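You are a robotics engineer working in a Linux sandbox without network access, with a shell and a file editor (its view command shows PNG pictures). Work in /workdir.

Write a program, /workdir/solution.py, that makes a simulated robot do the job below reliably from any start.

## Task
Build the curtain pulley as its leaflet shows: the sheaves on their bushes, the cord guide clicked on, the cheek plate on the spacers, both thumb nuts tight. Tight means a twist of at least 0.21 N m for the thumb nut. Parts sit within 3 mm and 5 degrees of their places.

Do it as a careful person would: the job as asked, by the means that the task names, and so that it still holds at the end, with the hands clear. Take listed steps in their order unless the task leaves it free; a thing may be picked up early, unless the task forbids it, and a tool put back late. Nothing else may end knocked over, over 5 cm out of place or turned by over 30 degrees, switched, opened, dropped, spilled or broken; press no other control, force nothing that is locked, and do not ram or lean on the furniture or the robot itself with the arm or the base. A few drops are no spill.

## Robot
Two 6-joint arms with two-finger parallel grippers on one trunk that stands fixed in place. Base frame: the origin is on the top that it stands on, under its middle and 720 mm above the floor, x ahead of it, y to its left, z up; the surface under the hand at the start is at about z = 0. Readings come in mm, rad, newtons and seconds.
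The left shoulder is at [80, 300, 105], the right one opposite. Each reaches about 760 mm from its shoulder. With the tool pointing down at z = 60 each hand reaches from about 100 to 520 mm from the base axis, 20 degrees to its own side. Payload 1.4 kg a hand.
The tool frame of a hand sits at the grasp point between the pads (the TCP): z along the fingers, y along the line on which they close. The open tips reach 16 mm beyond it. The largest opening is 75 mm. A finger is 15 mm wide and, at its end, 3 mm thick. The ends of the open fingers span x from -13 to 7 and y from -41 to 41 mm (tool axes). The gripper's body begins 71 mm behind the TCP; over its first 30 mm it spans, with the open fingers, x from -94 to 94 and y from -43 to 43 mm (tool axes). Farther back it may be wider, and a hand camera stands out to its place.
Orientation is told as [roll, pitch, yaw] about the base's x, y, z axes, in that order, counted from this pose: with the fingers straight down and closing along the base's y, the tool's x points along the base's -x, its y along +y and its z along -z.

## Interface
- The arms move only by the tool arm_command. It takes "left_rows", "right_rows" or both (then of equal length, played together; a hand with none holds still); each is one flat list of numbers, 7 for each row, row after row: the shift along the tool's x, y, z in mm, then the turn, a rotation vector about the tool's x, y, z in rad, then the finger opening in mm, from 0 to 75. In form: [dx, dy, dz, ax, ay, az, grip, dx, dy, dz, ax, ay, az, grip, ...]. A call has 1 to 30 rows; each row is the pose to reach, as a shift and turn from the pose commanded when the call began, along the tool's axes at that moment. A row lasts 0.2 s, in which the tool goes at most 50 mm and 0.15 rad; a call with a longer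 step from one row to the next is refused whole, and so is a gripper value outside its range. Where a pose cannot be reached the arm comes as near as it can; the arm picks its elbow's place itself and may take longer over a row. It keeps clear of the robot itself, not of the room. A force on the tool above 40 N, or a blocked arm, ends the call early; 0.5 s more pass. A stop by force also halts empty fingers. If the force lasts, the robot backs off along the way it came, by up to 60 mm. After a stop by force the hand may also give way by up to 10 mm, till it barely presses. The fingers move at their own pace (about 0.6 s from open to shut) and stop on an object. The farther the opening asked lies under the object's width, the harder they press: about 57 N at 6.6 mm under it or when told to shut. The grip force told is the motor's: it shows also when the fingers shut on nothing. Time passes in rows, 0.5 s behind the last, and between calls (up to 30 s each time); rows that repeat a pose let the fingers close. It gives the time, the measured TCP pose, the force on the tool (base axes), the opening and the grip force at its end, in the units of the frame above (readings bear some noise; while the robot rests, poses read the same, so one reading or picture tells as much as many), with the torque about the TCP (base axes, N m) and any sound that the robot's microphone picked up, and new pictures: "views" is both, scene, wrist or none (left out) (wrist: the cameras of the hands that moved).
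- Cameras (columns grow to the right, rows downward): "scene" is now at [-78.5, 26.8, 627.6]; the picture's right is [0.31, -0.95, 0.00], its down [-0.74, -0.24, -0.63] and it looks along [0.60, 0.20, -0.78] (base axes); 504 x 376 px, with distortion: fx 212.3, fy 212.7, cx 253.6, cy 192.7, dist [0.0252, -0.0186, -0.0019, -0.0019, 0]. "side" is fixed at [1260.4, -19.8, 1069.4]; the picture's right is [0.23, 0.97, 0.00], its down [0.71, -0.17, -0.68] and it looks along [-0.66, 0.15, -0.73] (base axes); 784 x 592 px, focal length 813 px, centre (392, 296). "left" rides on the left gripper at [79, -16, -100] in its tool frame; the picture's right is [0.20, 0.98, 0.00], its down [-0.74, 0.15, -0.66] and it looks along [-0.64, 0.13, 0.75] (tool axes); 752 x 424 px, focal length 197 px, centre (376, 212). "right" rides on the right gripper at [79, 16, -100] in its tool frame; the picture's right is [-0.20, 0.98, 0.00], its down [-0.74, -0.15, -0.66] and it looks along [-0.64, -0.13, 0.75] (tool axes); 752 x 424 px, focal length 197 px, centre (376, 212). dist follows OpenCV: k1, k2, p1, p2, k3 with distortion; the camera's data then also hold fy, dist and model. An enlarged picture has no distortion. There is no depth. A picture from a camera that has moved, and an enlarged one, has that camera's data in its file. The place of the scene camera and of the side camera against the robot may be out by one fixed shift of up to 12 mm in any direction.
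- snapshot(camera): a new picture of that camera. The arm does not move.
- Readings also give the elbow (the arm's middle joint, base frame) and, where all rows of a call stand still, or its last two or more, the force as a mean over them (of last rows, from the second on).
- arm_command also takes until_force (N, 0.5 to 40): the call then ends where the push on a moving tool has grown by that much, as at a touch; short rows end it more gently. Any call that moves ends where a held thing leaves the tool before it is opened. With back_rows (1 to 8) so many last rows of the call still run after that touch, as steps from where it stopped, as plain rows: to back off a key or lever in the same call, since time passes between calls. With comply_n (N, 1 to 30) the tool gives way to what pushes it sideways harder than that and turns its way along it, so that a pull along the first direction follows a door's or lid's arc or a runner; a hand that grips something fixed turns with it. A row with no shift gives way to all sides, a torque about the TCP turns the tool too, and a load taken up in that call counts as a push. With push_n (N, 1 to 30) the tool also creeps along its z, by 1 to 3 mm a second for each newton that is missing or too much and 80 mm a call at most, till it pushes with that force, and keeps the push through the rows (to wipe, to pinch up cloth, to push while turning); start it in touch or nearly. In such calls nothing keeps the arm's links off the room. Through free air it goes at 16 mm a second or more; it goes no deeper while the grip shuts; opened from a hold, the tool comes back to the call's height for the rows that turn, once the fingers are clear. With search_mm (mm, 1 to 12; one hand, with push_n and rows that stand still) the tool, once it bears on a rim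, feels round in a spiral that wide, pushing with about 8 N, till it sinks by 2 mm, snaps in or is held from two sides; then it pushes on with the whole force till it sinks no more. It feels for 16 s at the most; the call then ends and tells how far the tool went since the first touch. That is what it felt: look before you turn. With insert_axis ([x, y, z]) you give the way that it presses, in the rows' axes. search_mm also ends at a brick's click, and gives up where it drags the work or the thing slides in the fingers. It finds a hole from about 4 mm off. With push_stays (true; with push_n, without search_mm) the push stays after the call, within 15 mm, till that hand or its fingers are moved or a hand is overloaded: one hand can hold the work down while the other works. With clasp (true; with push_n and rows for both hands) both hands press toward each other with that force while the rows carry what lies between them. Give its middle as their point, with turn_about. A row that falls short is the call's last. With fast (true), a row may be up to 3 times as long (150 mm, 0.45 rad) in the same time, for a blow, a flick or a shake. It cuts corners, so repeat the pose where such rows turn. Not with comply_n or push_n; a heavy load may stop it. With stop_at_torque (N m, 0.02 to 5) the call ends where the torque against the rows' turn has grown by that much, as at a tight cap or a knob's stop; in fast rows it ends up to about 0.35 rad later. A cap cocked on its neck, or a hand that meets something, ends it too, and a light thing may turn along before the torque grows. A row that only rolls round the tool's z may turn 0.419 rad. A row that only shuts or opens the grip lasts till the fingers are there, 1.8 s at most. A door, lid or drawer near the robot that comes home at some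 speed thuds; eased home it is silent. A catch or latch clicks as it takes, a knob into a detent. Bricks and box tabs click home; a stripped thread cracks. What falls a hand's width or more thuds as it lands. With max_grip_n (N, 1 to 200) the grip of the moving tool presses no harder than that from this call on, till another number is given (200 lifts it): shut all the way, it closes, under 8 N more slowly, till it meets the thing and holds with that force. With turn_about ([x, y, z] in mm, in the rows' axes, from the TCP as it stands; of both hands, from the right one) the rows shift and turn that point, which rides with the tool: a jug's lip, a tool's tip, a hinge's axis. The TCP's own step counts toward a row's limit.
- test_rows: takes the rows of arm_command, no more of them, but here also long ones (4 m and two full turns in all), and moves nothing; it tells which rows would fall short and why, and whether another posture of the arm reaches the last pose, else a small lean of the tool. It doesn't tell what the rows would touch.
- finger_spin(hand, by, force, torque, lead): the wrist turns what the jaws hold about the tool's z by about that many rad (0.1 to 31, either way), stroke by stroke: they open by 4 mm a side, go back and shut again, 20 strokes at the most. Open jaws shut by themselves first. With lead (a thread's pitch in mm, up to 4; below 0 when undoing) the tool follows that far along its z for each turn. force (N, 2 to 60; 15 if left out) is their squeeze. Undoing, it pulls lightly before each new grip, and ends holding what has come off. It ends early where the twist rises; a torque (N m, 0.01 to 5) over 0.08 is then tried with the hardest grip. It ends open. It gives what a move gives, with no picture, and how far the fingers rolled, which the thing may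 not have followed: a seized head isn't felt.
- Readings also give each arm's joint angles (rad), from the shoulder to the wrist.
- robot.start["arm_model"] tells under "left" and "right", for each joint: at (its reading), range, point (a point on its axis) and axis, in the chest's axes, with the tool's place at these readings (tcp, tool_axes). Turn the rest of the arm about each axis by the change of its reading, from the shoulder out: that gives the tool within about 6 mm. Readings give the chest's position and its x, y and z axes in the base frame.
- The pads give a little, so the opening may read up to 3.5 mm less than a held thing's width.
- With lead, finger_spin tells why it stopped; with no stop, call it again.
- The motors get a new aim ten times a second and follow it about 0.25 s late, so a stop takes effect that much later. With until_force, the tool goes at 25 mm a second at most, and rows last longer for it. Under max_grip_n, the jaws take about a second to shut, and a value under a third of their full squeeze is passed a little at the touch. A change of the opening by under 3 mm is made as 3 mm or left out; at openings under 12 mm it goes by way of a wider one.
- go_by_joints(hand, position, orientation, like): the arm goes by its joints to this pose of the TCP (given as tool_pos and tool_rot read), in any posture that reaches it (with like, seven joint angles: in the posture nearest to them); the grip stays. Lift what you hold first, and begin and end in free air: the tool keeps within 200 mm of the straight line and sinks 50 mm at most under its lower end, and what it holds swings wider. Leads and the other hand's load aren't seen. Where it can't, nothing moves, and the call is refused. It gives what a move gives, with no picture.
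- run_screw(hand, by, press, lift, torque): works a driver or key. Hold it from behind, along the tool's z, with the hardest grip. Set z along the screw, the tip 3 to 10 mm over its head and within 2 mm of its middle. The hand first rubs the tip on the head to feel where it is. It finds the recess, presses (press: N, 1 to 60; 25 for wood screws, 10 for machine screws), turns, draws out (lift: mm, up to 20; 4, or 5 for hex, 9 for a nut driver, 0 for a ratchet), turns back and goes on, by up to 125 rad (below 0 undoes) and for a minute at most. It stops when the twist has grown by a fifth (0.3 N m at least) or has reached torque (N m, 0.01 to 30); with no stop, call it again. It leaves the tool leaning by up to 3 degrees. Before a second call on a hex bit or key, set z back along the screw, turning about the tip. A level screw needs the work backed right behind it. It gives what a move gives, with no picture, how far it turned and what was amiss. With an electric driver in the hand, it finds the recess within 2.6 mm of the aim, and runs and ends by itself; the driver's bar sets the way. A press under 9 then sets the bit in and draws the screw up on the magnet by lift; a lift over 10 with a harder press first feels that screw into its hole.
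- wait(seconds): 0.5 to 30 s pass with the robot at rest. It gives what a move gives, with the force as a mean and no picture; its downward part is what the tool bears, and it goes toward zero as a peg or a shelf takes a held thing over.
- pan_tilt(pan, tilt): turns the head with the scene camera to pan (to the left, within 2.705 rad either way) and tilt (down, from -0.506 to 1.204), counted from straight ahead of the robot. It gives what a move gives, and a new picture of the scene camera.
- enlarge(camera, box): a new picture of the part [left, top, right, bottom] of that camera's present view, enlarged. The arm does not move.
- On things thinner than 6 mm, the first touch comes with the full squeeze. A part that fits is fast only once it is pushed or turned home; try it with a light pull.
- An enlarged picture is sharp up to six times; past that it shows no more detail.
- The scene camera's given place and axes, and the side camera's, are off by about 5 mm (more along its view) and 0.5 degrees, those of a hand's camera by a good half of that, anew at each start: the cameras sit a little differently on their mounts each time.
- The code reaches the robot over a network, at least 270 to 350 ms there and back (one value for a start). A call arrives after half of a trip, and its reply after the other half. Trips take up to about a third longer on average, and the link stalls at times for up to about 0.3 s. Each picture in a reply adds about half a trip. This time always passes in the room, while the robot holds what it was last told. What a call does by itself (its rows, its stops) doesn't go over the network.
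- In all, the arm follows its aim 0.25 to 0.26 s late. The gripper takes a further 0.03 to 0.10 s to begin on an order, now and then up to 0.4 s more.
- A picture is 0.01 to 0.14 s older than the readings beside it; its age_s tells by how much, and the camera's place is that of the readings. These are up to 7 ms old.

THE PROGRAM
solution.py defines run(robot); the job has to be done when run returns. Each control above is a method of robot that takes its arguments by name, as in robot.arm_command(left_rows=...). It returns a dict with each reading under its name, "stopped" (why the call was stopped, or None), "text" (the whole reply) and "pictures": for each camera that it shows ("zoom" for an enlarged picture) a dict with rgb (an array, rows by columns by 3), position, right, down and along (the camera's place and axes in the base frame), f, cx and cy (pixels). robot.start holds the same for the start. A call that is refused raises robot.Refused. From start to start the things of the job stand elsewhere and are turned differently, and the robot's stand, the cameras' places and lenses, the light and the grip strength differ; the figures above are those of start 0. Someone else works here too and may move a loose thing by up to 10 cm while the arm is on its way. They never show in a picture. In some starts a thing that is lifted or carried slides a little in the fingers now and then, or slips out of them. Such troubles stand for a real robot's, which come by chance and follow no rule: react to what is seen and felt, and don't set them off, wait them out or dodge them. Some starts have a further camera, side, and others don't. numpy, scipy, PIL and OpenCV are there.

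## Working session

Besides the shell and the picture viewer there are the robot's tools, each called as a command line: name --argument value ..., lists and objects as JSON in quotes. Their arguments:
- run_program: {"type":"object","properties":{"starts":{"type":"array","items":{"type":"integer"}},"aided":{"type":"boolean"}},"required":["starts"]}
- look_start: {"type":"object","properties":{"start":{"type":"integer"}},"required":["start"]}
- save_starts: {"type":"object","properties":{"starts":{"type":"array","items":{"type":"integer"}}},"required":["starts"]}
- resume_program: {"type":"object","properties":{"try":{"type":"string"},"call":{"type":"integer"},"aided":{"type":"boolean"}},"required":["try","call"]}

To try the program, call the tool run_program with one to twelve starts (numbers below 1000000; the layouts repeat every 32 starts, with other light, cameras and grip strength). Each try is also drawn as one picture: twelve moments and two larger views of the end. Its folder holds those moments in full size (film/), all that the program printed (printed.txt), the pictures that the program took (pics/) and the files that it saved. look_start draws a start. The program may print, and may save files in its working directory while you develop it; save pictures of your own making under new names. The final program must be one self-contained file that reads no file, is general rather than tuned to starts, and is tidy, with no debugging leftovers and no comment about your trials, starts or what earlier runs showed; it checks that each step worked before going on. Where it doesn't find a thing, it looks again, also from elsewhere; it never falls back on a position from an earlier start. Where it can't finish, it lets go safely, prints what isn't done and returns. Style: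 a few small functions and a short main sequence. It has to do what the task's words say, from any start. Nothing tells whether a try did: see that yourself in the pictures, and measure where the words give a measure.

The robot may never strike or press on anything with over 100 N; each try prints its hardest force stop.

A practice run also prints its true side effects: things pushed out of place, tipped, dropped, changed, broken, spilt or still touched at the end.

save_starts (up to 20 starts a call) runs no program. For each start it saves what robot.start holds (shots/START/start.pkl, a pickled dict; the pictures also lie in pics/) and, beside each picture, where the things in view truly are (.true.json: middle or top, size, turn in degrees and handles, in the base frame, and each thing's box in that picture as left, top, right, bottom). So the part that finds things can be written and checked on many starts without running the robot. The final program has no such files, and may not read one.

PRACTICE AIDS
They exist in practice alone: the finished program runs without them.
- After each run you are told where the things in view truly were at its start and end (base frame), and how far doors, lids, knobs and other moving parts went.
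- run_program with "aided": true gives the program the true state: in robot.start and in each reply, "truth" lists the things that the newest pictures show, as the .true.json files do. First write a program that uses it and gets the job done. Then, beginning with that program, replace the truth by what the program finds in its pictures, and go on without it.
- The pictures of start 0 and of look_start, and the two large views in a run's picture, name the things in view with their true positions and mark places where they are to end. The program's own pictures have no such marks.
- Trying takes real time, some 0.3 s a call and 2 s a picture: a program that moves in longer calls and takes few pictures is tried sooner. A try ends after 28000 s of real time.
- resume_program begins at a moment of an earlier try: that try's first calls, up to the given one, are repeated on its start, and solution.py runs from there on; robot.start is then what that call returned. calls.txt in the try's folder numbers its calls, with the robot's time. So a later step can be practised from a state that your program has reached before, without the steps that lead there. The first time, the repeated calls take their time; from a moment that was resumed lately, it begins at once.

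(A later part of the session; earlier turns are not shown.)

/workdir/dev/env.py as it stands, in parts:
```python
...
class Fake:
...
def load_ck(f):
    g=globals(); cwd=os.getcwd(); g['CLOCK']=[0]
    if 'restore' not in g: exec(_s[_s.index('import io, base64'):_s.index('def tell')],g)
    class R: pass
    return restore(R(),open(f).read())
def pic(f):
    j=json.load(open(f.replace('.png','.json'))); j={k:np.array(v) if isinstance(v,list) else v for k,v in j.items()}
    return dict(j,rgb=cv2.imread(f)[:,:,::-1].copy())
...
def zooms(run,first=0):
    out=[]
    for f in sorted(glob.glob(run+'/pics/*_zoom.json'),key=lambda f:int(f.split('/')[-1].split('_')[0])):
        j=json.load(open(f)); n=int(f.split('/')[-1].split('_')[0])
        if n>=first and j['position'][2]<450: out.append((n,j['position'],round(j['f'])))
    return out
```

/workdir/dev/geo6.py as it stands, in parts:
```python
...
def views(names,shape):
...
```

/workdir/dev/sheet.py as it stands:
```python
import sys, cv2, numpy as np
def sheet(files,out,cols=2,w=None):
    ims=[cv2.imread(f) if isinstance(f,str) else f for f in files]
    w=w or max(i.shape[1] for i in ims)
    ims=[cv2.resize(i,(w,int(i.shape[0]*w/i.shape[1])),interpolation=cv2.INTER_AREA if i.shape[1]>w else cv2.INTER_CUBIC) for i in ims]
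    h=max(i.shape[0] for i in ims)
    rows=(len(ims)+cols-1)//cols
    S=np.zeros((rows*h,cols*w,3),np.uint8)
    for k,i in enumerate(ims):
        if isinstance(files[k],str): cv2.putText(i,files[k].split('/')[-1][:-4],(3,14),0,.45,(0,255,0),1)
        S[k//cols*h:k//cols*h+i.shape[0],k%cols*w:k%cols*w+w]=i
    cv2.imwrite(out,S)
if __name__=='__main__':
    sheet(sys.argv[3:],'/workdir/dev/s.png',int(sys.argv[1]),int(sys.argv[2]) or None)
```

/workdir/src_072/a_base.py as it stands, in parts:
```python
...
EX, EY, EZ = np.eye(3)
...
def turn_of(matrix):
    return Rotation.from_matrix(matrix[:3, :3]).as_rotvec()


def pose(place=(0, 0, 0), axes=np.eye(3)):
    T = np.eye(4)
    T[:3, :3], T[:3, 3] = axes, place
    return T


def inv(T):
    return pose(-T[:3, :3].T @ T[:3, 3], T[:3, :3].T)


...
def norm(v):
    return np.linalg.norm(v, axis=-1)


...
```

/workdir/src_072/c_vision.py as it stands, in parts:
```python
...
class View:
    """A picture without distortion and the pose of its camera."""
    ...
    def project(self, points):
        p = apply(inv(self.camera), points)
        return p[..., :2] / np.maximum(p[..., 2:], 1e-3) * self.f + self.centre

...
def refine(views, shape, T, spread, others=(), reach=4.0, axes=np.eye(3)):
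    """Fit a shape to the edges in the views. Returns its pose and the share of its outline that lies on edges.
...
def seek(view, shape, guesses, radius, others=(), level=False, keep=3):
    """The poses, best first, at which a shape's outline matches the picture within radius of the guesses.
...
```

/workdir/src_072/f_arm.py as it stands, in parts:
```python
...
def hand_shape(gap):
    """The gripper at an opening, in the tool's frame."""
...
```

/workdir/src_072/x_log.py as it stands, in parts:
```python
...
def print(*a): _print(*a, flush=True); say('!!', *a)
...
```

```bash
cd /workdir; cat src/g_plan.py; cat src/x_log.py src/x_main2.py; cat dev/mk.sh dev/build.py
```

```text
TILTS = (0, 10, -10, 20, -20, 28, -28, 35, -35, 42, -42, 48, -48, 53, 56)
LEANS = (0, 14, -14, 26, -26, 42, -42, 57, -57)
HOVER = 35.0
# The arm's own foot, the other arm and the mast, as posts: x, y toward the arm's side, height, and the distance to keep.
POSTS = ((60, 300, 105, 56), (60, -300, 350, 50), (0, 0, 250, 45))
# hold: the part's pose in the open hand; start and end: the tool's poses.
Carry = collections.namedtuple("Carry", "cost thing arm hold start end")
NO_CARRY = Carry(np.inf, None, None, None, None, None)


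def cheapest(options):
    return min(options, key=lambda option: option[0])


def backed(T, height):
    """The tool's pose drawn up by a height, and back as well where it is tilted."""
    return shifted(T, height * (EZ - T[:3, 2] * (1, 1, 0)))


def alike(kind):
    """The turns about its z that make no difference to holding or fitting a part."""
    return [yawed(a) for a in np.arange(0, 2 * np.pi - 0.01, np.pi if is_bar(kind) else np.pi / 12)]


def in_range(q, margin=0.03):
    return np.all((q > LIMITS[:, 0] + margin) & (q < LIMITS[:, 1] - margin))


def clearance(arm, q, obstacles, gap, load=None):
    """How far the arm at q, and the load (a kind of part and its pose in the hand), stay from the top and the obstacles."""
    balls, chain = body_balls(arm.side, round(float(gap))), arm.chain(q)
    frames = chain[balls[:, 0].astype(int)]
    points, radii = np.einsum("nij,nj->ni", frames[:, :3, :3], balls[:, 1:4]) + frames[:, :3, 3], balls[:, 4]
    apart = np.array([norm(points - np.clip(points, (x, y * arm.side, 0), (x, y * arm.side, top))) - radii - keep
                      for x, y, top, keep in POSTS])
    apart = min(apart[0, balls[:, 0] > 2].min(), apart[1:].min())
    room = min(40, (points[:, 2] - radii + 10 * (radii < 4)).min(), max(apart / 4, apart - 30))
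    if load:
        carried = apply(chain[-1] @ load[1], load[0].shape.points[::len(load[0].shape.points) // 40])
        points, radii = np.vstack([points, carried]), np.r_[radii, np.zeros(len(carried))]
        room = min(room, carried[:, 2].min())
    for shape, T in obstacles:
        local = apply(inv(T), points)
        if (norm(local) - radii).min() < shape.radius + room + arm.doubt:
            room = min(room, (shape.distance(local) - radii).min() - arm.doubt)
    return room


def route(arm, goal, obstacles):
    """Joint angles that lead round the obstacles to a goal, with more room the farther the hand is from both ends.

    The longer the search takes, the less room it asks for.
    """
    start, gap, widening = arm.angles(), arm.value("finger_gap"), 50
    ends = [(q, clearance(arm, q, obstacles, gap, arm.load) - 1) for q in (start, goal)]

    def between(a, b, step):
        return np.linspace(a, b, int(np.abs(b - a).max() / step) + 2)[1:]

    def free(a, b):
        return all(in_range(q, -0.03) and clearance(arm, q, obstacles, gap, arm.load)
                   >= min(25, *(room + widening * np.abs(q - end).max() for end, room in ends))
                   for q in RANDOM.permutation(between(a, b, 0.035)))

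    def raised(q, by):
        return q - np.array([0, 0.4, 0.7, -0.3, 0, 0]) * by

    trees = [[[q]] + [[q, raised(q, by)] for by in (0.15, 0.3, 0.6) if free(q, raised(q, by))] for q in (start, goal)]
    pairs = sorted(itertools.product(*trees), key=lambda pair: len(pair[0]) + len(pair[1]))
    for attempt in range(1500):
        for out, back in pairs:
            if free(out[-1], back[-1]):
                path = out + back[::-1]
                return [q for a, b in zip(path, path[1:]) for q in between(a, b, 0.06)]
        aim = np.clip(start + (goal - start) * RANDOM.random() + RANDOM.normal(0, 0.5, 6), *LIMITS.T)
        grown, other = trees[attempt % 2], trees[1 - attempt % 2]
        near = min(grown, key=lambda branch: norm(branch[-1] - aim))
        new, pairs = near + [near[-1] + (aim - near[-1]) * min(1, RANDOM.uniform(0.2, 0.7) / norm(aim - near[-1]))], []
        widening *= 0.998
        if free(near[-1], new[-1]):
            grown.append(new)
            pairs = [(new, min(other, key=lambda branch: norm(branch[-1] - new[-1])))[::-1 if attempt % 2 else 1]]
    arm.troubles.append(goal)
    raise Failure("no free way for the arm")


def way_out(arm, T, obstacles):
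    """The shift that lifts the hand from T: up and back, unless another way leaves it and its load more room."""
    def room(way):
        path = [arm.solve(shifted(T, way * s)) for s in (0.25, 0.5, 0.75, 1)]
        return sum(min(clearance(arm, q, obstacles, gap, arm.load), 25) - 10 * max(STRETCHED - q[2], 0) - 50 * (not in_range(q, 0))
                   for q in path)

    back, gap = backed(T, HOVER)[:3, 3] - T[:3, 3], arm.value("finger_gap")
    other = max(circle(EZ * HOVER, 20)[::5], key=room)
    return other if room(other) > room(back) + 12 else back


def tool_axes(tilt, lean=0):
    """The tool closing along y, tilted about that line with its fingers toward x, and leaning out of it (degrees)."""
    return turn(-EY * np.radians(tilt)) @ turn(EX * np.radians(lean)) @ DOWN


def holds(thing, rough):
    """The ways to hold a thing, cheapest first: a cost and its pose in the hand. Rough ones are askew or off centre."""
    kind, rest = thing.kind, thing.rest
    upright, spare = thing.upright, max(kind.size[0] / 2 - 30, 0)
    leans = LEANS if rough and upright and (is_bar(kind) or rest.width < kind.size[2]) else (0,)
    offsets = np.linspace(-spare, spare, 5) if rough and spare else (0,)
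    options = []
    for tilt, lean, offset, half_turn in itertools.product(TILTS, leans, offsets, (0,) if upright else (0, np.pi)):
        axes = turn(EZ * half_turn) @ tool_axes(tilt, lean)
        lowest, slope = (np.array([(5.2, 0, 15.4), (-7.7, 0, 14.2)]) @ axes[2]).min(), abs(axes[2, 1])
        stretch = max(abs(tilt) - 42, 0) * 0.4
        place = apply(rest.T, (offset, 0, kind.size[2] / 2)) - axes @ (-2, 0, 7 + stretch)
        place[2] = max(rest.tips + stretch, 0.5 - thing.stance[2, 3] + slope * (rest.width / 2 + 9)) - lowest
        if slope * rest.width < (11.5 if abs(lean) > 50 else 8.1):
            cost = (tilt / 14) ** 2 + abs(lean) * rest.width / 72 + abs(offset) / 12
            options.append((cost, inv(pose(place, axes)) @ rest.T))
    return sorted(options, key=lambda option: option[0])


def squared(kind, hold):
    """A part's pose in the hand once the pads have turned its sides flat to them and centred it."""
    axes = hold[:3, :3].T
    side = max(axes, key=lambda axis: abs(axis[1])) if is_bar(kind) else unit(EY - axes[2] * axes[2, 1])
    flat = pose(axes=turn(np.cross(side, EY) * np.sign(side[1]))) @ hold
    return shifted(flat, -EY * middle_of(kind, flat)[1])


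def best_pose(arm, poses, obstacles, gap, above, load=None):
    """The cheapest of the tool poses that the arm can come down to from above(pose): its cost and the pose."""
    options = []
    for T in poses:
        q = arm.solve(T)
        if in_range(q) and in_range(high := arm.solve(above(T))):
            slack = min(np.min([q, high] - LIMITS[:, 0]), np.min(LIMITS[:, 1] - [q, high]))
            unlucky = sum(np.exp(-norm((q - other) / (0.3, 0.3, 0.3, 0.5, 0.5, 1.2)) ** 2) for other in arm.troubles)
            options.append((20 * max(0.2 - slack, 0) + 75 * max(STRETCHED - q[2], 0) ** 2 + abs(q[5]) * 0.5 + 8 * unlucky, T, q, high))
    best = (np.inf, None)
    for cost, T, q, high in sorted(options, key=lambda option: option[0]):
        if cost < best[0]:
            room = min(clearance(arm, q, obstacles, gap), clearance(arm, high, obstacles, gap, load))
            if room > 0.5:
                best = cheapest([best, (cost + max(30 / (room + 1) - 30 / 11, 0), T)])
    return best


def plan_carry(bench, thing, goals, above, rough=False, limit=np.inf):
    """The cheapest way under a limit to carry a thing to one of some poses."""
    obstacles, width, best = bench.obstacles(thing), thing.rest.width, NO_CARRY._replace(cost=limit)
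    alikes = [thing.stance @ S @ thing.rest.T for S in (alike(thing.kind) if thing.upright else [np.eye(4)])]
    for (cost, hold), arm in itertools.product(holds(thing, rough), bench.arms):
        if cost < best.cost:
            fetch, start = best_pose(arm, alikes @ inv(hold), obstacles, min(width + 18, OPEN), lambda T: backed(T, HOVER))
            if cost + fetch < best.cost:
                held = squared(thing.kind, hold)
                bring, end = best_pose(arm, goals @ inv(held), obstacles, width + 8, above, (thing.kind, held))
                best = cheapest([best, Carry(cost + fetch + bring, thing, arm, hold, start, end)])
    return best if best.arm else NO_CARRY


def plan_seating(bench, thing, seat):
    """The cheapest way to carry a thing straight to its seat."""
    goals = [bench.frame @ pose(seat.place) @ S for S in alike(seat.kind)]
    return plan_carry(bench, thing, goals, lambda T: shifted(T, EZ * (max(seat.entry + 14, 64) - seat.place[2])), limit=40)


def foot_near(place):
    return np.array([60, np.copysign(300, place[1]), 0])


def free_spots(bench, thing, toward):
    """Places on the top with room for a thing and a hand, in easy reach of the arms nearest to it and to a goal."""
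    grid = np.array([(x, y, 0) for x in range(140, 560, 20) for y in range(-460, 461, 20)], float)
    room = np.min([shape.distance(apply(inv(T), grid + EZ * z)) for z in (3, 7, 19)
                   for shape, T in bench.obstacles(thing)], 0) - thing.kind.size[0] / 2
    cost = np.maximum(70 - room, 0) / 10 + 100 * (room < 18) + norm(grid - thing.T[:3, 3]) / 400
    for place in (thing.T[:3, 3], toward):
        cost += np.maximum(np.abs(norm(grid - foot_near(place)) - 330) - 60, 0) / 15
    spots = []
    for place in grid[np.argsort(cost)]:
        if len(spots) < 8 and all(norm(place - spot) > 65 for spot in spots):
            spots.append(place)
    return spots


def landings(kind, rest, spot, askew):
    """The poses in which a part may be let go at a spot, to end in a rest; with askew, also leaning ones.

    A round part is laid on its side only with its top toward an arm, from where it can be stood up.
    """
    leans = [(EX * 0.52 if is_bar(kind) else EY * 0.35) * k for k in ((0, 1, -1) if askew else (0,))]
    turns = (0,) if rest is kind.rests[0] else (0, np.pi)
    leaning = [pose(axes=turn(lean)) @ rest.T @ yawed(a) for lean in leans for a in turns]
    grounded = [shifted(T, -EZ * apply(T, kind.shape.points)[:, 2].min()) for T in leaning]
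    poses = [yawed(a, spot) @ T for T in grounded for a in np.arange(0, 2 * np.pi, np.pi / 12)]
    return [T for T in poses if is_bar(kind) or abs(rest.T[2, 2]) > 0.99 or T[:3, 2] @ unit(foot_near(spot) - spot) > -0.1]


def plan_staging(bench, thing, seat):
    """The cheapest way to set a thing down where it lies better for its seat: both carries' cost, the first, and its rest."""
    kind, best = thing.kind, (np.inf, NO_CARRY, None)
    upright, lying, inverted = [(0, False), (0, True)], [(0, True), (1, False)], [(1, True)]
    for number, askew in (upright, lying, inverted)[round(1 - thing.rest.T[2, 2])]:
        rest = kind.rests[number]
        for spot in free_spots(bench, thing, apply(bench.frame, seat.place)):
            goals = landings(kind, rest, spot, askew)
            first = plan_carry(bench, thing, goals, lambda T: backed(T, HOVER), True, min(best[0], 65))
            if first.arm:
                moved = Thing(kind, rest, first.end @ squared(kind, first.hold))
                then = copy.copy(bench)
                then.loose = [moved if other is thing else other for other in bench.loose]
                best = cheapest([best, (first.cost + min(plan_seating(then, moved, seat).cost, 50), first, rest)])
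        if best[1].arm:
            break
    return best


def plan_fetch(bench, things, seat):
    """The next carry toward a seat for one of some things, and the rest that it leaves it in; None if it goes all the way."""
    carry = cheapest(plan_seating(bench, thing, seat) for thing in things)
    if carry.cost > 9:
        cost, first, rest = cheapest(plan_staging(bench, thing, seat) for thing in things)
        if cost + 5 < 1.5 * carry.cost:
            return first, rest
    return carry, None


def swung(bench, end):
    """The bench as it will be once one end of the leaflet is pushed back."""
    then, pivot = copy.copy(bench), pose((-120 * end, 96, 0))
    leaflet = bench.fixtures[LEAFLET] @ pivot @ yawed(0.18 * end) @ inv(pivot)
    then.fixtures = {**bench.fixtures, LEAFLET: leaflet, BEHIND: leaflet}
    return then


def plan_nudge(bench, end):
    """The arm and the poses from and to which its shut fingers push one end of the leaflet back, low on its face."""
    leaflet, options = bench.fixtures[LEAFLET], []
    tips, stroke = apply(leaflet, (150 * end, 0, 25)), leaflet[:3, 1] * 63
    poses = [pose(tips, turn(EZ * a) @ tool_axes(tilt)) @ pose((0, 0, -15)) for tilt in TILTS for a in np.arange(0, 6.2, 0.2)]
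    others = [(shape, T) for shape, T in bench.obstacles() if shape is not LEAFLET]
    for arm in bench.arms:
        clear = [T for T in poses if clearance(arm, arm.solve(T), bench.obstacles(), 0) > 7]
        options.append((*best_pose(arm, clear, others, 0, lambda T: shifted(T, stroke)), arm))
    _, start, arm = cheapest(options)
    if start is None:
        raise Failure("no hand can push the leaflet back")
    return arm, start, shifted(start, stroke)


# ---- development only ----
import pickle, time, os, sys, traceback
np.set_printoptions(precision=2, suppress=True, linewidth=220)
LOG, FITS, SHOT = [], [], [0]
NAMES = {id(k.shape): k.name for k in (BUSH, RED, SPACER, GUIDE, PLATE, NUT)}; NAMES[id(FRAME)] = 'frame'; NAMES[id(LEAFLET)] = 'leaflet'
TRUE = {'bronze bush':BUSH,'red sheave wheel':RED,'white sheave wheel':WHITE,'spacer sleeve':SPACER,'cord guide':GUIDE,'cheek plate':PLATE,'thumb nut':NUT}
CLOCK = [0]
_print = print
def print(*a): _print(*a, flush=True); say('!!', *a)
TRACE = open('trace.txt', 'w')
def say(*a): _print('%6.1f' % CLOCK[0], *a, flush=True, file=TRACE)
def vec(D): return np.r_[D[:3, 3], np.degrees(turn_of(D))]
def shot(view, shape, T, others, score, tag):
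    im = view.rgb[:, :, ::-1].copy(); _, px, _ = view.outline(shape, T, others)
    if im.shape[1] < 376: k = 2; im = cv2.resize(im, None, fx=2, fy=2, interpolation=cv2.INTER_CUBIC)
    else: k = 1
    for u in (px + .5) * k - .5: cv2.circle(im, (int(round(u[0] * 4)), int(round(u[1] * 4))), 2, (0, 255, 0), -1, cv2.LINE_8, 2)
    SHOT[0] += 1; cv2.imwrite('f%03d_%s_%02.0f.jpg' % (SHOT[0], tag.replace(' ', ''), score * 100), im, [1, 88]); return SHOT[0]
DEPTH = [0]
def logged(name):
    f = globals()[name]
    def g(views, shape, T, *a, **k):
        DEPTH[0] += 1
        try: r = f(views, shape, T, *a, **k)
        finally: DEPTH[0] -= 1
        if DEPTH[0] == 0:
            V = views if isinstance(views, list) else [views]; T0 = T[0] if isinstance(T, list) else T
            others = k.get('others', a[1] if name == 'refine' and len(a) > 1 else a[2] if name == 'best_fit' and len(a) > 2 else ())
            if name == 'polish': others = a[1]
            tag = NAMES.get(id(shape), 'hand')
            if name != 'polish' and tag not in ('hand', 'frame'): return r
            n = [shot(v, shape, r[0], others, r[1], tag) for v in V[:1]]
            say('   fit', tag, n, '%.2f' % r[1], vec(inv(T0) @ r[0]))
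        return r
    globals()[name] = g
logged('refine'); logged('best_fit'); logged('polish')
def quiet(name):
    f = globals()[name]
    def g(*a, **k):
        DEPTH[0] += 1
        try: return f(*a, **k)
        finally: DEPTH[0] -= 1
    globals()[name] = g
def traced(name):
    f = globals()[name]
    def g(*a, **k):
        say(name, *[x.name if isinstance(x, (Arm, Kind)) else x.kind.name if isinstance(x, Thing) else (x.kind.name, x.place) if isinstance(x, Seat) else round(x, 2) if isinstance(x, (int, float)) else '' for x in a]); t = time.process_time()
        r = f(*a, **k)
        if isinstance(r, (float, bool, np.bool_)) or time.process_time() - t > 8: say(' ', name, '->', r if isinstance(r, (float, bool, np.bool_)) else '', 'cpu %.0f' % (time.process_time() - t))
        return r
    globals()[name] = g
_move, _follow, _grip = Arm.move, Arm.follow, Arm.grip
def move(self, T, within=None, **k):
    r = _move(self, T, within, **k); D = self.tool()
    say('   move', T[:3, 3].round(1), 'off', (D[:3, 3] - T[:3, 3]).round(1), np.degrees(turn_of(D[:3, :3] @ T[:3, :3].T)).round(1), 'F', self.value('contact_force'), 'gap', self.value('finger_gap')); return r
def follow(self, *a, **k):
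    r = _follow(self, *a, **k); CLOCK[0] = self.reply['clock']
    if r: say('   STOPPED', r[:70])
    LOG.append((self.side, joints(self.side, self.aim), self.angles(), self.value('contact_force'), self.value('ft_torque')))
    if 'push_n' in k: say('   PUSH', self.tool()[:3, 3], self.value('contact_force'), self.reply['text'].split('clock')[0][:400])
    for line in self.reply['text'].split('\n'):
        if any(w in line for w in ('sound', 'heard', 'short')): say('   TEXT', line[:200])
    return r
def grip(self, gap):
    r = _grip(self, gap)
    if gap < 1: say('   grip', r, self.value('gripper_force'))
    return r
_push = Arm.push
def push(self, *P, **k):
    r = _push(self, *P, **k); D = self.tool(); T = P[-1]
    say('   push', T[:3, 3].round(1), 'off', (D[:3, 3] - T[:3, 3]).round(1), np.degrees(turn_of(D[:3, :3] @ T[:3, :3].T)).round(1), 'F', np.max(k.get('force', 0)), self.value('contact_force'), 'T', self.value('ft_torque')); return r
Arm.move, Arm.follow, Arm.grip, Arm.push = move, follow, grip, push
def true_bench(bench, truth):
    bench.loose = []
    for t in truth:
        T = yawed(np.radians(t['yaw']), np.array(t['centre']) * (1, 1, 0))
        if t['name'] in TRUE:
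            k = TRUE[t['name']]; bench.loose.append(Thing(k, k.rests[int(t['tilt'] > 45)], T @ k.rests[int(t['tilt'] > 45)].T, t['foot_top_z'][0]))
        elif t['name'] == 'pulley frame': bench.frame = T @ pose((0, 1, 0))
        elif t['name'] == 'batten rest': bench.fixtures[REST] = T
        elif 'curtain' in t['name']: bench.fixtures[LEAFLET] = T @ pose((0, -96.5, 0))
import io, base64, zlib
class Counted:
    def __init__(s, robot, n=0): s._r, s.n, s.start, s.Refused = robot, n, robot.start, robot.Refused
    def __getattr__(s, name):
        f = getattr(s._r, name)
        def g(*a, **k):
            r = f(*a, **k); s.n += 1
            if 'clock' in r: CLOCK[0] = r['clock']
            return r
        return g
STATIC = dict(FRAME=FRAME, LEAFLET=LEAFLET, REST=REST, MAST=MAST, BEHIND=BEHIND, **{k.name: k for k in TRUE.values()}, **{'s' + k.name: k.shape for k in TRUE.values()}, **{'seat%d' % i: s for i, s in enumerate(STEPS)}, **{'r%d' % i + k.name: r for k in TRUE.values() for i, r in enumerate(k.rests)})
class Pk(pickle.Pickler):
    def persistent_id(s, o):
        if isinstance(o, Counted): return 'robot'
        if isinstance(o, View): return None
        for n, v in STATIC.items():
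            if v is o: return n
def state_of(o): return {k: v for k, v in o.__dict__.items()}
def checkpoint(bench, tag):
    arms = [dict(a.__dict__, heard='', lens=dict(f=a.lens.f, centre=a.lens.centre, size=a.lens.size), reply={k: v for k, v in a.reply.items() if k not in ('pictures', 'truth', 'arm_model')}) for a in bench.arms]
    d = dict({k: v for k, v in bench.__dict__.items() if k not in ('arms', 'loose')}, arms=arms, loose=[t.__dict__ for t in bench.loose], n=bench.robot.n)
    b = io.BytesIO(); Pk(b).dump(d); open('ck_%03d_%s.txt' % (bench.robot.n, tag.replace(' ', '')), 'wb').write(base64.b64encode(zlib.compress(b.getvalue())))
    say('CHECKPOINT', bench.robot.n, tag)
def restore(robot, text):
    class Un(pickle.Unpickler):
        def persistent_load(s, n): return robot if n == 'robot' else STATIC[n]
    def make(c, d): o = c.__new__(c); o.__dict__.update(d); return o
    d = Un(io.BytesIO(zlib.decompress(base64.b64decode(text)))).load(); robot.n = d.pop('n')
    d['arms'] = [make(Arm, dict(a, lens=make(View, a['lens']))) for a in d['arms']]; d['loose'] = [Thing(t['kind'], t['rest'], t['stance'] @ t['rest'].T, t['stance'][2, 3]) for t in d['loose']]
    for a in d['arms']: a.aim = a.reading(); a.__dict__.setdefault('troubles', [])
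    d.setdefault('made_way', False)
    return make(Bench, d)
def tell(arm, *names):
    t = arm.robot.snapshot(camera=arm.name).get('truth', [])
    for x in t:
        if any(n in x['name'] for n in names): say('   TRUTH', x['name'], x['centre'], 'yaw', x['yaw'], 'tilt', x['tilt'], x['foot_top_z'], {k: v for k, v in x.items() if k not in ('name', 'centre', 'yaw', 'tilt', 'foot_top_z', 'box', 'size')})
def outside(robot, place, radius, tag, camera='side'):
    if camera not in robot.start['pictures'] and camera != 'scene': camera = 'scene'
    v = View(robot.snapshot(camera=camera)['pictures'][camera]); c = v.project(np.array(place, float)); h = max(radius * v.f / norm(place - v.camera[:3, 3]), v.size[1] / 12)
    p = robot.enlarge(camera=camera, box=[int(a) for a in (c[0] - h * 1.33, c[1] - h, c[0] + h * 1.33, c[1] + h)])['pictures']['zoom']
    SHOT[0] += 1; cv2.imwrite('f%03d_out_%s.jpg' % (SHOT[0], tag), p['rgb'][:, :, ::-1])

_sight, _see_seated = sight, see_seated
def sight(bench, arm, seat):
    G, h = _sight(bench, arm, seat); D = inv(G) @ arm.tool() @ arm.load[1]
    say('  sight', D[:3, 3].round(1), 'tilt', np.degrees(turn_of(D)).round(1)); return G, h
def see_seated(bench, arm, seat):
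    P, T = _see_seated(bench, arm, seat)
    if T is None: say('  seated NONE'); return P, T
    D = inv(P) @ T; say('  seated', D[:3, 3].round(1), 'tilt', np.degrees(D[:2, 2]).round(1)); return P, T
FORGET=[]; LIMIT=99; MORE=99; DONE=[0]
for n in ('find_frame','find_leaflet','find_parts','look_for_leaflet'): quiet(n)
for n in ('tune','pick','enter','work_down','tighten','set_down','explore','survey','put_aside','come_over','turn_over','make_way'): traced(n)
_take_in,_do_step,_run,_tune,_twist,_pick=take_in,do_step,run,tune,twist,pick
def take_in(bench,view,others,*a):
    _take_in(bench,view,others,*a); SHOT[0]+=1; im=view.rgb[:,:,::-1].copy()
    pickle.dump((cv2.imencode('.png',view.rgb)[1],view.f,view.centre,view.camera),open('view%03d.pkl'%SHOT[0],'wb'))
    for sh,T in bench.obstacles():
        for u in view.outline(sh,T)[1]: cv2.circle(im,(int(u[0]),int(u[1])),1,(0,255,0),-1)
    cv2.imwrite('f%03d_survey.jpg'%SHOT[0],im)
    say('found',[(t.kind.name.split()[-1][:3],[r is t.rest for r in t.kind.rests].index(True),*map(int,t.middle)) for t in bench.loose],'frame',bench.frame[:2,3],'leaflet',apply(bench.fixtures[LEAFLET],(0,96.5,0))[:2],'%.1f'%np.degrees(heading(bench.fixtures[LEAFLET])),'MISSING',[k.name for k in bench.missing()])
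def tune(bench,arm): _tune(bench,arm); say('errors',arm.errors*np.repeat([100,100,1,100,1,100],3), vec(inv(arm.told_mount)@arm.mount))
def twist(*a):
    r=_twist(*a); say('  twisted',r[0],'%.2f'%r[1]); return r
def pick(bench,c): say('plan %s %.0f t%.0f'%(c.arm.name[0],c.cost,np.degrees(np.arccos(-c.start[2,2])))); return _pick(bench,c)
_way_out=way_out
def way_out(arm,T,o):
    w=_way_out(arm,T,o); b=backed(T,HOVER)[:3,3]-T[:3,3]
    if norm(w-b)>.1: say('  wayout',w.round(0),'instead of',b.round(0))
    return w
def do_step(bench,seat):
    if seat in bench.seated: return
    DONE[0]+=1
    if len(bench.seated)>=LIMIT or DONE[0]>MORE: raise Failure("limit")
    if bench.frame is not None: checkpoint(bench,seat.kind.name)
    _do_step(bench,seat)
def run(robot):
    global Bench
    robot=Counted(robot)
    if CK:
        def far(ck):
            b=restore(robot,ck); s=robot.start
            if 'clock' in s: return min(abs(a.reply['clock']-s['clock']) for a in b.arms)
            return min(norm((a.reading()@a.told_mount)[:3,3]-s['pictures']['zoom']['position']) for a in b.arms)
        say('restored',[round(far(c),1) for c in CK]); b=restore(robot,min(CK,key=far)); Bench=lambda r:b
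        if FORGET:
            r=robot.wait(seconds=.5); b.loose=[t for t in b.loose if t.kind.name not in FORGET]
            for a in b.arms: a.reply=r; a.aim=a.reading(); a.gap=float(a.value('finger_gap'))
    try: _run(robot)
    except Exception: print(traceback.format_exc()[-1500:])
    say('END',robot.n)
#!/bin/bash
# dev/mk.sh MAIN [CHECKPOINT_FILES] : all modules + logging + a dev main ; dev/mk.sh : the final program
cd /workdir; M=$(ls src/[a-w]_*.py)
if [ -n "$1" ]; then cat $M src/x_log.py src/$1.py > solution.py; shift; echo "CK=[]" >> solution.py; for f in "$@"; do echo "CK.append('$(cat $f)')" >> solution.py; done; else cat $M > solution.py; fi
python3 -m py_compile solution.py && wc -l solution.py; rm -rf __pycache__
import sys
open('/workdir/solution.py','w').write(''.join(open(f if '/' in f else '/workdir/src/'+f+'.py').read() for f in sys.argv[1:]))
```

```bash
cd /workdir; for d in runs/0[5-7]*_start*; do [ -f $d/trace.txt ] && grep -H "fit hand" $d/trace.txt | sed 's/runs\///; s/\/trace.txt:/ /' ; done | awk '{print $1, $6}' | awk '{a[$1]=a[$1]" "$2} END{for(k in a) print k, a[k]}' | sort | awk '{m=1; for(i=2;i<=NF;i++) if($i<m) m=$i; if (m<0.93) print; else n++} END{print n, "runs all >= .93"}'; grep -E "fit hand|errors|tune" runs/072_start287/trace.txt; ls runs/072_start287 | head -50
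```

```text
051_start32  0.81 0.84 0.87 0.89
051_start42  0.86 0.87 0.86 0.88
051_start43  0.85 0.85 0.86 0.87
051_start44  0.85 0.79 0.72 0.82
051_start46  0.89 0.83 0.84 0.82
051_start49  0.82 0.89 0.88 0.85
051_start50  0.83 0.82 0.84 0.86
051_start51  0.82 0.91 0.78 0.74
051_start52  0.88 0.86 0.87 0.87
051_start53  0.75 0.80 0.72 0.78
051_start55  0.87 0.81 0.82 0.75
051_start56  0.73 0.85 0.82 0.81
052_start33  0.86 0.84 0.85 0.86
052_start57  0.86 0.83 0.86 0.84
052_start59  0.72 0.84 0.86 0.86
052_start60  0.86 0.88 0.83 0.77
052_start62  0.81 0.89 0.60 0.81
052_start67  0.86 0.81 0.86 0.88
052_start72  0.81 0.88 0.84 0.85
052_start79  0.85 0.84 0.85 0.88
052_start85  0.86 0.79 0.83 0.84
052_start90  0.84 0.86 0.85 0.86
052_start93  0.84 0.86 0.80 0.88
052_start95  0.83 0.85 0.84 0.82 0.79 0.85 0.78 0.82
054_start105  0.86 0.74 0.82 0.84
054_start127  0.82 0.83 0.79 0.78
054_start131  0.85 0.85 0.89 0.87
054_start137  0.82 0.86 0.78 0.82
054_start169  0.83 0.83 0.65 0.84
054_start259  0.90 0.89 0.87 0.82
054_start64  0.83 0.90 0.86 0.84
054_start73  0.83 0.89 0.79 0.82 0.79 0.85
054_start86  0.87 0.80 0.82 0.84
054_start99  0.86 0.79 0.80 0.83
066_start104  0.85 0.84 0.83 0.63
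066_start112  0.85 0.87 0.77 0.87
066_start113  0.84 0.77 0.86 0.87
066_start118  0.81 0.84 0.83 0.81
066_start159  0.79 0.84 0.81 0.86
066_start163  0.83 0.81 0.79 0.79
066_start191  0.84 0.86 0.80 0.84
066_start195  0.88 0.85 0.82 0.83
066_start201  0.85 0.89 0.78 0.80
066_start227  0.87 0.83 0.87 0.86
066_start233  0.83 0.85 0.88 0.92
066_start265  0.84 0.81 0.77 0.82
070_start103  0.77 0.77 0.75 0.80
070_start109  0.83 0.81 0.87 0.87
070_start114  0.84 0.85 0.82 0.83
070_start117  0.85 0.85 0.85 0.86
070_start121  0.86 0.81 0.79 0.82
070_start223  0.85 0.86 0.90 0.85
070_start291  0.85 0.84 0.87 0.88
070_start297  0.89 0.78 0.86 0.86
070_start323  0.77 0.80 0.90 0.88
070_start329  0.80 0.84 0.78 0.80
070_start355  0.86 0.88 0.85 0.83
070_start361  0.84 0.81 0.75 0.81
072_start153  0.85 0.85 0.87 0.85
072_start255  0.83 0.87 0.84 0.85 0.84 0.82 0.81 0.86
072_start287  0.76 0.81 0.59 0.59
072_start387  0.81 0.78 0.83 0.89
072_start393  0.82 0.85 0.76 0.79
072_start419  0.83 0.81 0.87 0.86
072_start425  0.84 0.87 0.81 0.85
072_start451  0.83 0.80 0.85 0.87
072_start483  0.79 0.80 0.85 0.81
072_start65  0.72 0.80 0.84 0.82
072_start66  0.87 0.86 0.86 0.84
072_start68  0.86 0.87 0.87 0.84
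 runs all >= .93
  56.6 tune  right
 104.2    fit hand [2] 0.76 [-1.26  1.08 -0.82 -0.1   0.13 -0.01]
 115.9    fit hand [5] 0.81 [ 0.26  0.01 -0.2  -0.06  0.18 -0.04]
 142.4 errors [  0.17  -0.03   0.23  -2.06   3.76  -0.62 -15.3    5.94  -0.85  -1.16  -0.94   0.02   0.11   0.11  -0.42  -0.1    0.04  -0.02] [-1.03 -1.98  0.24 -0.33 -0.11 -0.03]
 142.4 tune  left
 176.9    fit hand [26] 0.59 [ 1.38  5.64  4.68 -0.1   0.06  0.07]
 192.7    fit hand [29] 0.59 [ 3.42 -5.29  1.   -0.05 -0.01  0.03]
 220.2   tune ->  cpu 10
 220.2 errors [ -1.05   0.09  -4.65   0.69  -1.35   5.86 -11.6    0.58 -19.89   0.83  -0.98  -0.15  -3.65   1.44   1.19  -0.34   0.12  -0.09] [-5.7   3.14 -3.39 -0.04 -0.04 -0.13]
calls.txt
ck_112_bush.txt
ck_151_redsheave.txt
ck_232_whitesheave.txt
ck_293_spacer.txt
ck_332_spacer.txt
ck_371_cordguide.txt
f001_survey.jpg
f002_hand_76.jpg
f003_frame_45.jpg
f004_frame_91.jpg
f005_hand_81.jpg
f006_frame_91.jpg
f007_frame_91.jpg
f008_frame_91.jpg
f009_frame_91.jpg
f010_frame_93.jpg
f011_frame_91.jpg
f012_frame_91.jpg
f013_frame_93.jpg
f014_frame_90.jpg
f015_frame_91.jpg
f016_frame_91.jpg
f017_frame_92.jpg
f018_frame_90.jpg
f019_frame_93.jpg
f020_frame_91.jpg
f021_frame_91.jpg
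f022_frame_92.jpg
f023_frame_90.jpg
f024_frame_93.jpg
f025_frame_94.jpg
f026_hand_59.jpg
f027_frame_36.jpg
f028_frame_61.jpg
f029_hand_59.jpg
f030_frame_36.jpg
f031_frame_58.jpg
f032_frame_64.jpg
f033_frame_90.jpg
f034_frame_44.jpg
f035_frame_85.jpg
f036_frame_90.jpg
f037_frame_56.jpg
f038_frame_93.jpg
f039_frame_84.jpg
f040_frame_90.jpg
f041_frame_93.jpg
f042_frame_92.jpg
f043_frame_85.jpg
```

```bash
cd /workdir/dev; R=../runs/072_start287; python3 sheet.py 2 752 $R/f002_hand_76.jpg $R/f005_hand_81.jpg $R/f026_hand_59.jpg $R/f029_hand_59.jpg; grep -h errors ../runs/0[5-7]*/trace.txt | sed 's/.*\] \[//; s/\]//' | python3 -c "
import sys,numpy as np
a=np.array([[float(x) for x in l.split()] for l in sys.stdin]); print(len(a),a.mean(0).round(2),a.std(0).round(2),a.min(0),a.max(0))"
```

```text
144 [-0.18  0.19 -0.38 -0.2   0.    0.02] [2.1  1.97 3.51 0.11 0.11 0.15] [-6.92 -5.38 -9.11 -0.49 -0.29 -0.29] [4.67 4.76 8.45 0.04 0.23 0.33]
```

View /workdir/dev/s.png

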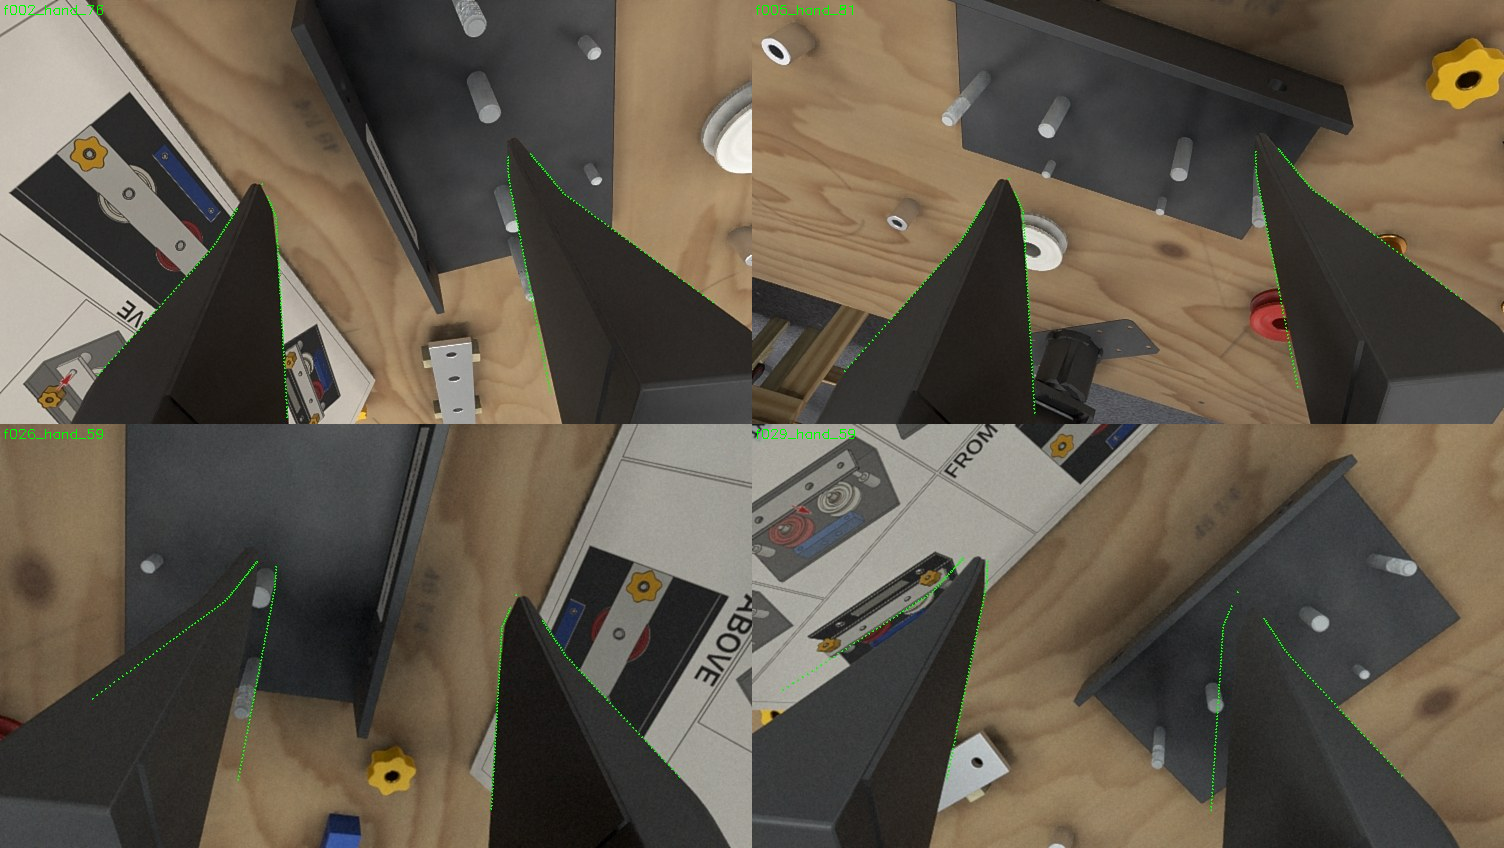

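```bash
cd /workdir/dev; cat > t_mount2.py <<'EOF'
from env import *
import re, time
from multiprocessing import Pool
def fit_mount(told, views, shape):
    for view in views: view.camera = told
    guesses = [T for view in views[-1:] for z in (0, -6, 6) for T in seek(view, shape, [pose(EZ * z)], 12)]
    return [refine(views, shape, T, [5, 5, 5, 0.003, 0.003, 0.003], reach=2.5) for T in guesses]
def one(R):
    cks=sorted(glob.glob(R+'/ck_*'))
    if not cks: return ''
    b=load_ck(cks[0]); n0=int(cks[0].split('ck_')[1][:3]); out=''
    Z=zooms(R)
    for arm in b.arms:
        V=[]
        for n,p,f in Z:
            if n>n0*2: break
            P=pic(R+'/pics/%03d_zoom.png'%n); v=View(P)
            tool=v.told@inv(arm.told_mount); v.camera=arm.told_mount
            px=v.project(np.array([0,0,-5.]))
            if abs(px-v.size/2).max()<45 and abs(v.f/197*58/norm(arm.told_mount[:3,3]-(0,0,-5))*197-212)<25 and tool[2,3]>100: V.append((n,v))
        V=V[:2]
        if len(V)<2: out+=f'{R[-12:]} {arm.name} only {len(V)}\n'; continue
        t=time.process_time()
        best=(None,0)
        for k in (1,2):
            fits=fit_mount(arm.told_mount,[v for n,v in V[:k]],hand_shape(75.0))
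            if best[0] is not None: fits.append(refine([v for n,v in V[:k]],hand_shape(75.0),best[0],[5, 5, 5, 0.003, 0.003, 0.003], reach=2.5))
            best=max(fits,key=lambda f:f[1])
        M=inv(best[0])@arm.told_mount
        D=inv(arm.mount)@M
        out+=f'{R[-12:]} {arm.name[0]} {[n for n,v in V]} {best[1]:.2f} new {(inv(arm.told_mount)@M)[:3,3].round(1)} diff {D[:3,3].round(1)} {np.degrees(turn_of(D)).round(2)} t{time.process_time()-t:.1f}\n'
    return out
if __name__=='__main__':
    with Pool(4) as p:
        for o in p.imap(one,sys.argv[1:]): print(o,end='')
EOF
nproc; OMP_NUM_THREADS=1 python3 t_mount2.py ../runs/072_start* ../runs/070_start*
```

```text
2
072_start153 r [48, 55] 0.85 new [-1.6  0.7  5.5] diff [ 0.1 -0.2  0.2] [-0.06 -0.05 -0.01] t0.6
072_start153 l [48, 55] 0.32 new [-0.4 10.9 -0.2] diff [-2.  14.   3.6] [ 0.11 -0.12 -0.09] t0.6
072_start255 r [48, 53] 0.85 new [-3.  -5.3  0.9] diff [ 0.  -0.  -0.2] [ 0.01 -0.01  0.01] t0.6
072_start255 l [48, 53] 0.24 new [4.2 1.6 1.3] diff [ 4.  -0.3  1.5] [ 0.26 -0.08  0.01] t0.6
072_start287 r [48, 53] 0.81 new [-1.  -1.9 -0.1] diff [ 0.   0.  -0.4] [-0.01 -0.    0.02] t0.6
072_start287 l [48, 53] 0.34 new [ -4.5 -14.9   8.5] diff [  1.3 -18.   11.9] [0.02 0.06 0.16] t0.7
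072_start387 r [48, 54] 0.80 new [ 2.6 -1.2  4.5] diff [ 0.1 -0.   0. ] [-0.03 -0.04  0.02] t0.7
072_start387 l [48, 54] 0.24 new [ -5.7 -16.9  10.4] diff [ -7.8 -14.5   3.3] [ 0.12 -0.05  0.07] t0.6
072_start393 r [41, 45] 0.82 new [ 3.  -3.8 -6.1] diff [0.  0.  0.1] [0.02 0.01 0.01] t0.7
072_start393 l [41, 45] 0.34 new [ 1.1 12.8 -1.6] diff [ 4.6  9.1 -6.8] [0.26 0.06 0.2 ] t0.6
072_start419 r [41, 46] 0.83 new [-0.5 -1.4 -1.1] diff [ 0.1 -0.1  0.1] [-0.08 -0.03  0.03] t0.6
072_start419 l [41, 46] 0.26 new [-5.2 12.6 -2.4] diff [-7.5 15.1 -6.6] [ 0.18 -0.12 -0.13] t0.6
072_start425 r [49, 53] 0.86 new [-1.6  3.1 -1.5] diff [0.  0.  0.2] [ 0.03  0.   -0.  ] t0.6
072_start425 l [49, 53] 0.30 new [-8.8 -8.4  5.4] diff [-7.9 -7.5  4.8] [ 0.29 -0.23 -0.24] t0.7
072_start451 r [41, 46] 0.83 new [ 3.4 -1.3 -2.5] diff [ 0.2 -0.2 -0.2] [-0.13 -0.07  0.07] t0.6
072_start451 l [41, 46] 0.32 new [ 1.4 17.4 -6.5] diff [ 2.7 16.7 -4. ] [ 0.15 -0.08  0.01] t0.7
072_start483 r [41, 45] 0.81 new [ 3.2  0.9 -0. ] diff [-0.   0.  -0.2] [ 0.01  0.01 -0.  ] t0.6
072_start483 l [41, 45] 0.31 new [ -4.  -11.4   6.3] diff [ -1.  -11.9   0. ] [0.05 0.02 0.12] t0.6
/072_start65 r [40, 45] 0.80 new [-0.6 -0.2 -2.6] diff [ 0.1 -0.1  0.1] [-0.04 -0.02  0.02] t0.6
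/072_start65 l [40, 45] 0.25 new [-4.5 -2.3 -4.6] diff [-2.8  0.1 -3.4] [ 0.16 -0.17 -0.24] t0.6
/072_start66 r [41, 46] 0.88 new [-0.  -0.2  1.2] diff [ 0.2 -0.3  0.1] [-0.14 -0.06  0.08] t0.6
/072_start66 l [41, 46] 0.30 new [-8.6 -8.2  6.5] diff [-10.2  -6.7  11.9] [0.19 0.03 0.11] t0.7
/072_start68 r [48, 55] 0.87 new [-0.9 -0.9 -0.1] diff [ 0.1 -0.1 -0.1] [-0.03 -0.05  0.02] t0.6
/072_start68 l [48, 55] 0.32 new [ -4.7 -15.7  10. ] diff [ -3.5 -19.3  14.8] [ 0.2  -0.08 -0.09] t0.6
070_start103 r [48, 53] 0.80 new [-1.5  0.2  0.8] diff [-0.   0.  -0.1] [ 0.01  0.   -0.02] t0.6
070_start103 l [48, 53] 0.37 new [ 6.8 -9.2  8.3] diff [ 7.3 -9.7 11.1] [0.   0.02 0.19] t0.7
070_start109 r [41, 46] 0.83 new [ 2.6 -2.7 -0.1] diff [ 0.1 -0.  -0.4] [-0.08 -0.03  0.02] t0.7
070_start109 l [41, 46] 0.25 new [ -3.6 -12.8   7.7] diff [ -2.7 -14.3   7.9] [ 0.24 -0.15 -0.06] t0.6
070_start114 r [47, 54] 0.86 new [-1.2  1.5  0.6] diff [ 0.  0. -0.] [ 0.02 -0.01 -0.02] t0.6
070_start114 l [47, 54] 0.27 new [-2.9  2.9  5.1] diff [-3.2  2.1  8.4] [ 0.23 -0.07  0.07] t0.6
070_start117 r [48, 53] 0.86 new [-0.6 -0.5 -3. ] diff [ 0.1 -0.  -0. ] [-0.   -0.03  0.02] t0.7
070_start117 l [48, 53] 0.27 new [-0.5  0.9  4.8] diff [0.4 1.  2.1] [0.43 0.03 0.25] t0.7
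070_start121 r [40, 47] 0.83 new [-3.1  0.5 -3.6] diff [ 0.2 -0.2  0.1] [-0.13 -0.06  0.05] t0.6
070_start121 l [40, 47] 0.22 new [ 0.4 -2.3  4.4] diff [-0.7 -2.5  1.4] [ 0.15 -0.12 -0.05] t0.6
070_start223 r [39, 44] 0.86 new [1.  3.1 0.5] diff [0. 0. 0.] [ 0.02 -0.   -0.01] t0.7
070_start223 l [39, 44] 0.37 new [ -1.9 -15.7   8. ] diff [ -2.  -16.   12.5] [ 0.24 -0.11 -0.11] t0.7
070_start291 r [49, 54] 0.84 new [0.7 0.  4.3] diff [ 0.1 -0.1 -0. ] [-0.06 -0.03  0.01] t0.6
070_start291 l [49, 54] 0.37 new [ -0.8 -17.3  10.6] diff [ -1.2 -15.3  10.1] [ 0.21 -0.15 -0.02] t0.7
070_start297 r [49, 53] 0.85 new [1.5 1.6 0.1] diff [ 0.  -0.1 -0.2] [-0.12 -0.02  0.01] t0.6
070_start297 l [49, 53] 0.32 new [-3.8 -5.5 -2.5] diff [-6.9 -6.2 -0.2] [-0.05  0.05  0.22] t0.6
070_start323 r [42, 46] 0.81 new [ 2.  -3.1 -0.9] diff [ 0.  -0.1  0.2] [-0.01 -0.02 -0.02] t0.7
070_start323 l [42, 46] 0.31 new [ -3.  -17.8  10.8] diff [ -1.4 -18.3  19.9] [ 0.13 -0.08 -0.  ] t0.6
070_start329 r [49, 53] 0.82 new [2.1 1.8 5.5] diff [ 0.   0.  -0.2] [-0.01 -0.    0.  ] t0.7
070_start329 l [49, 53] 0.42 new [-5.6 -7.4  8.8] diff [-4.4 -8.1  4.6] [ 0.26 -0.2  -0.31] t0.6
070_start355 r [43, 47] 0.87 new [1.  1.6 0.4] diff [ 0.  -0.   0.1] [ 0.01 -0.    0.01] t0.7
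070_start355 l [43, 47] 0.42 new [-7.4 -6.3  3.3] diff [-5.1 -5.8  4.5] [ 0.22 -0.14 -0.26] t0.6
070_start361 r [41, 47] 0.83 new [-0.4  0.2 -2.9] diff [ 0.2 -0.5  0.3] [-0.27 -0.04  0.09] t0.6
070_start361 l [41, 47] 0.37 new [-6.6 -4.4 -0.2] diff [-4.5 -3.8  4.6] [ 0.26 -0.1   0.01] t0.6
```

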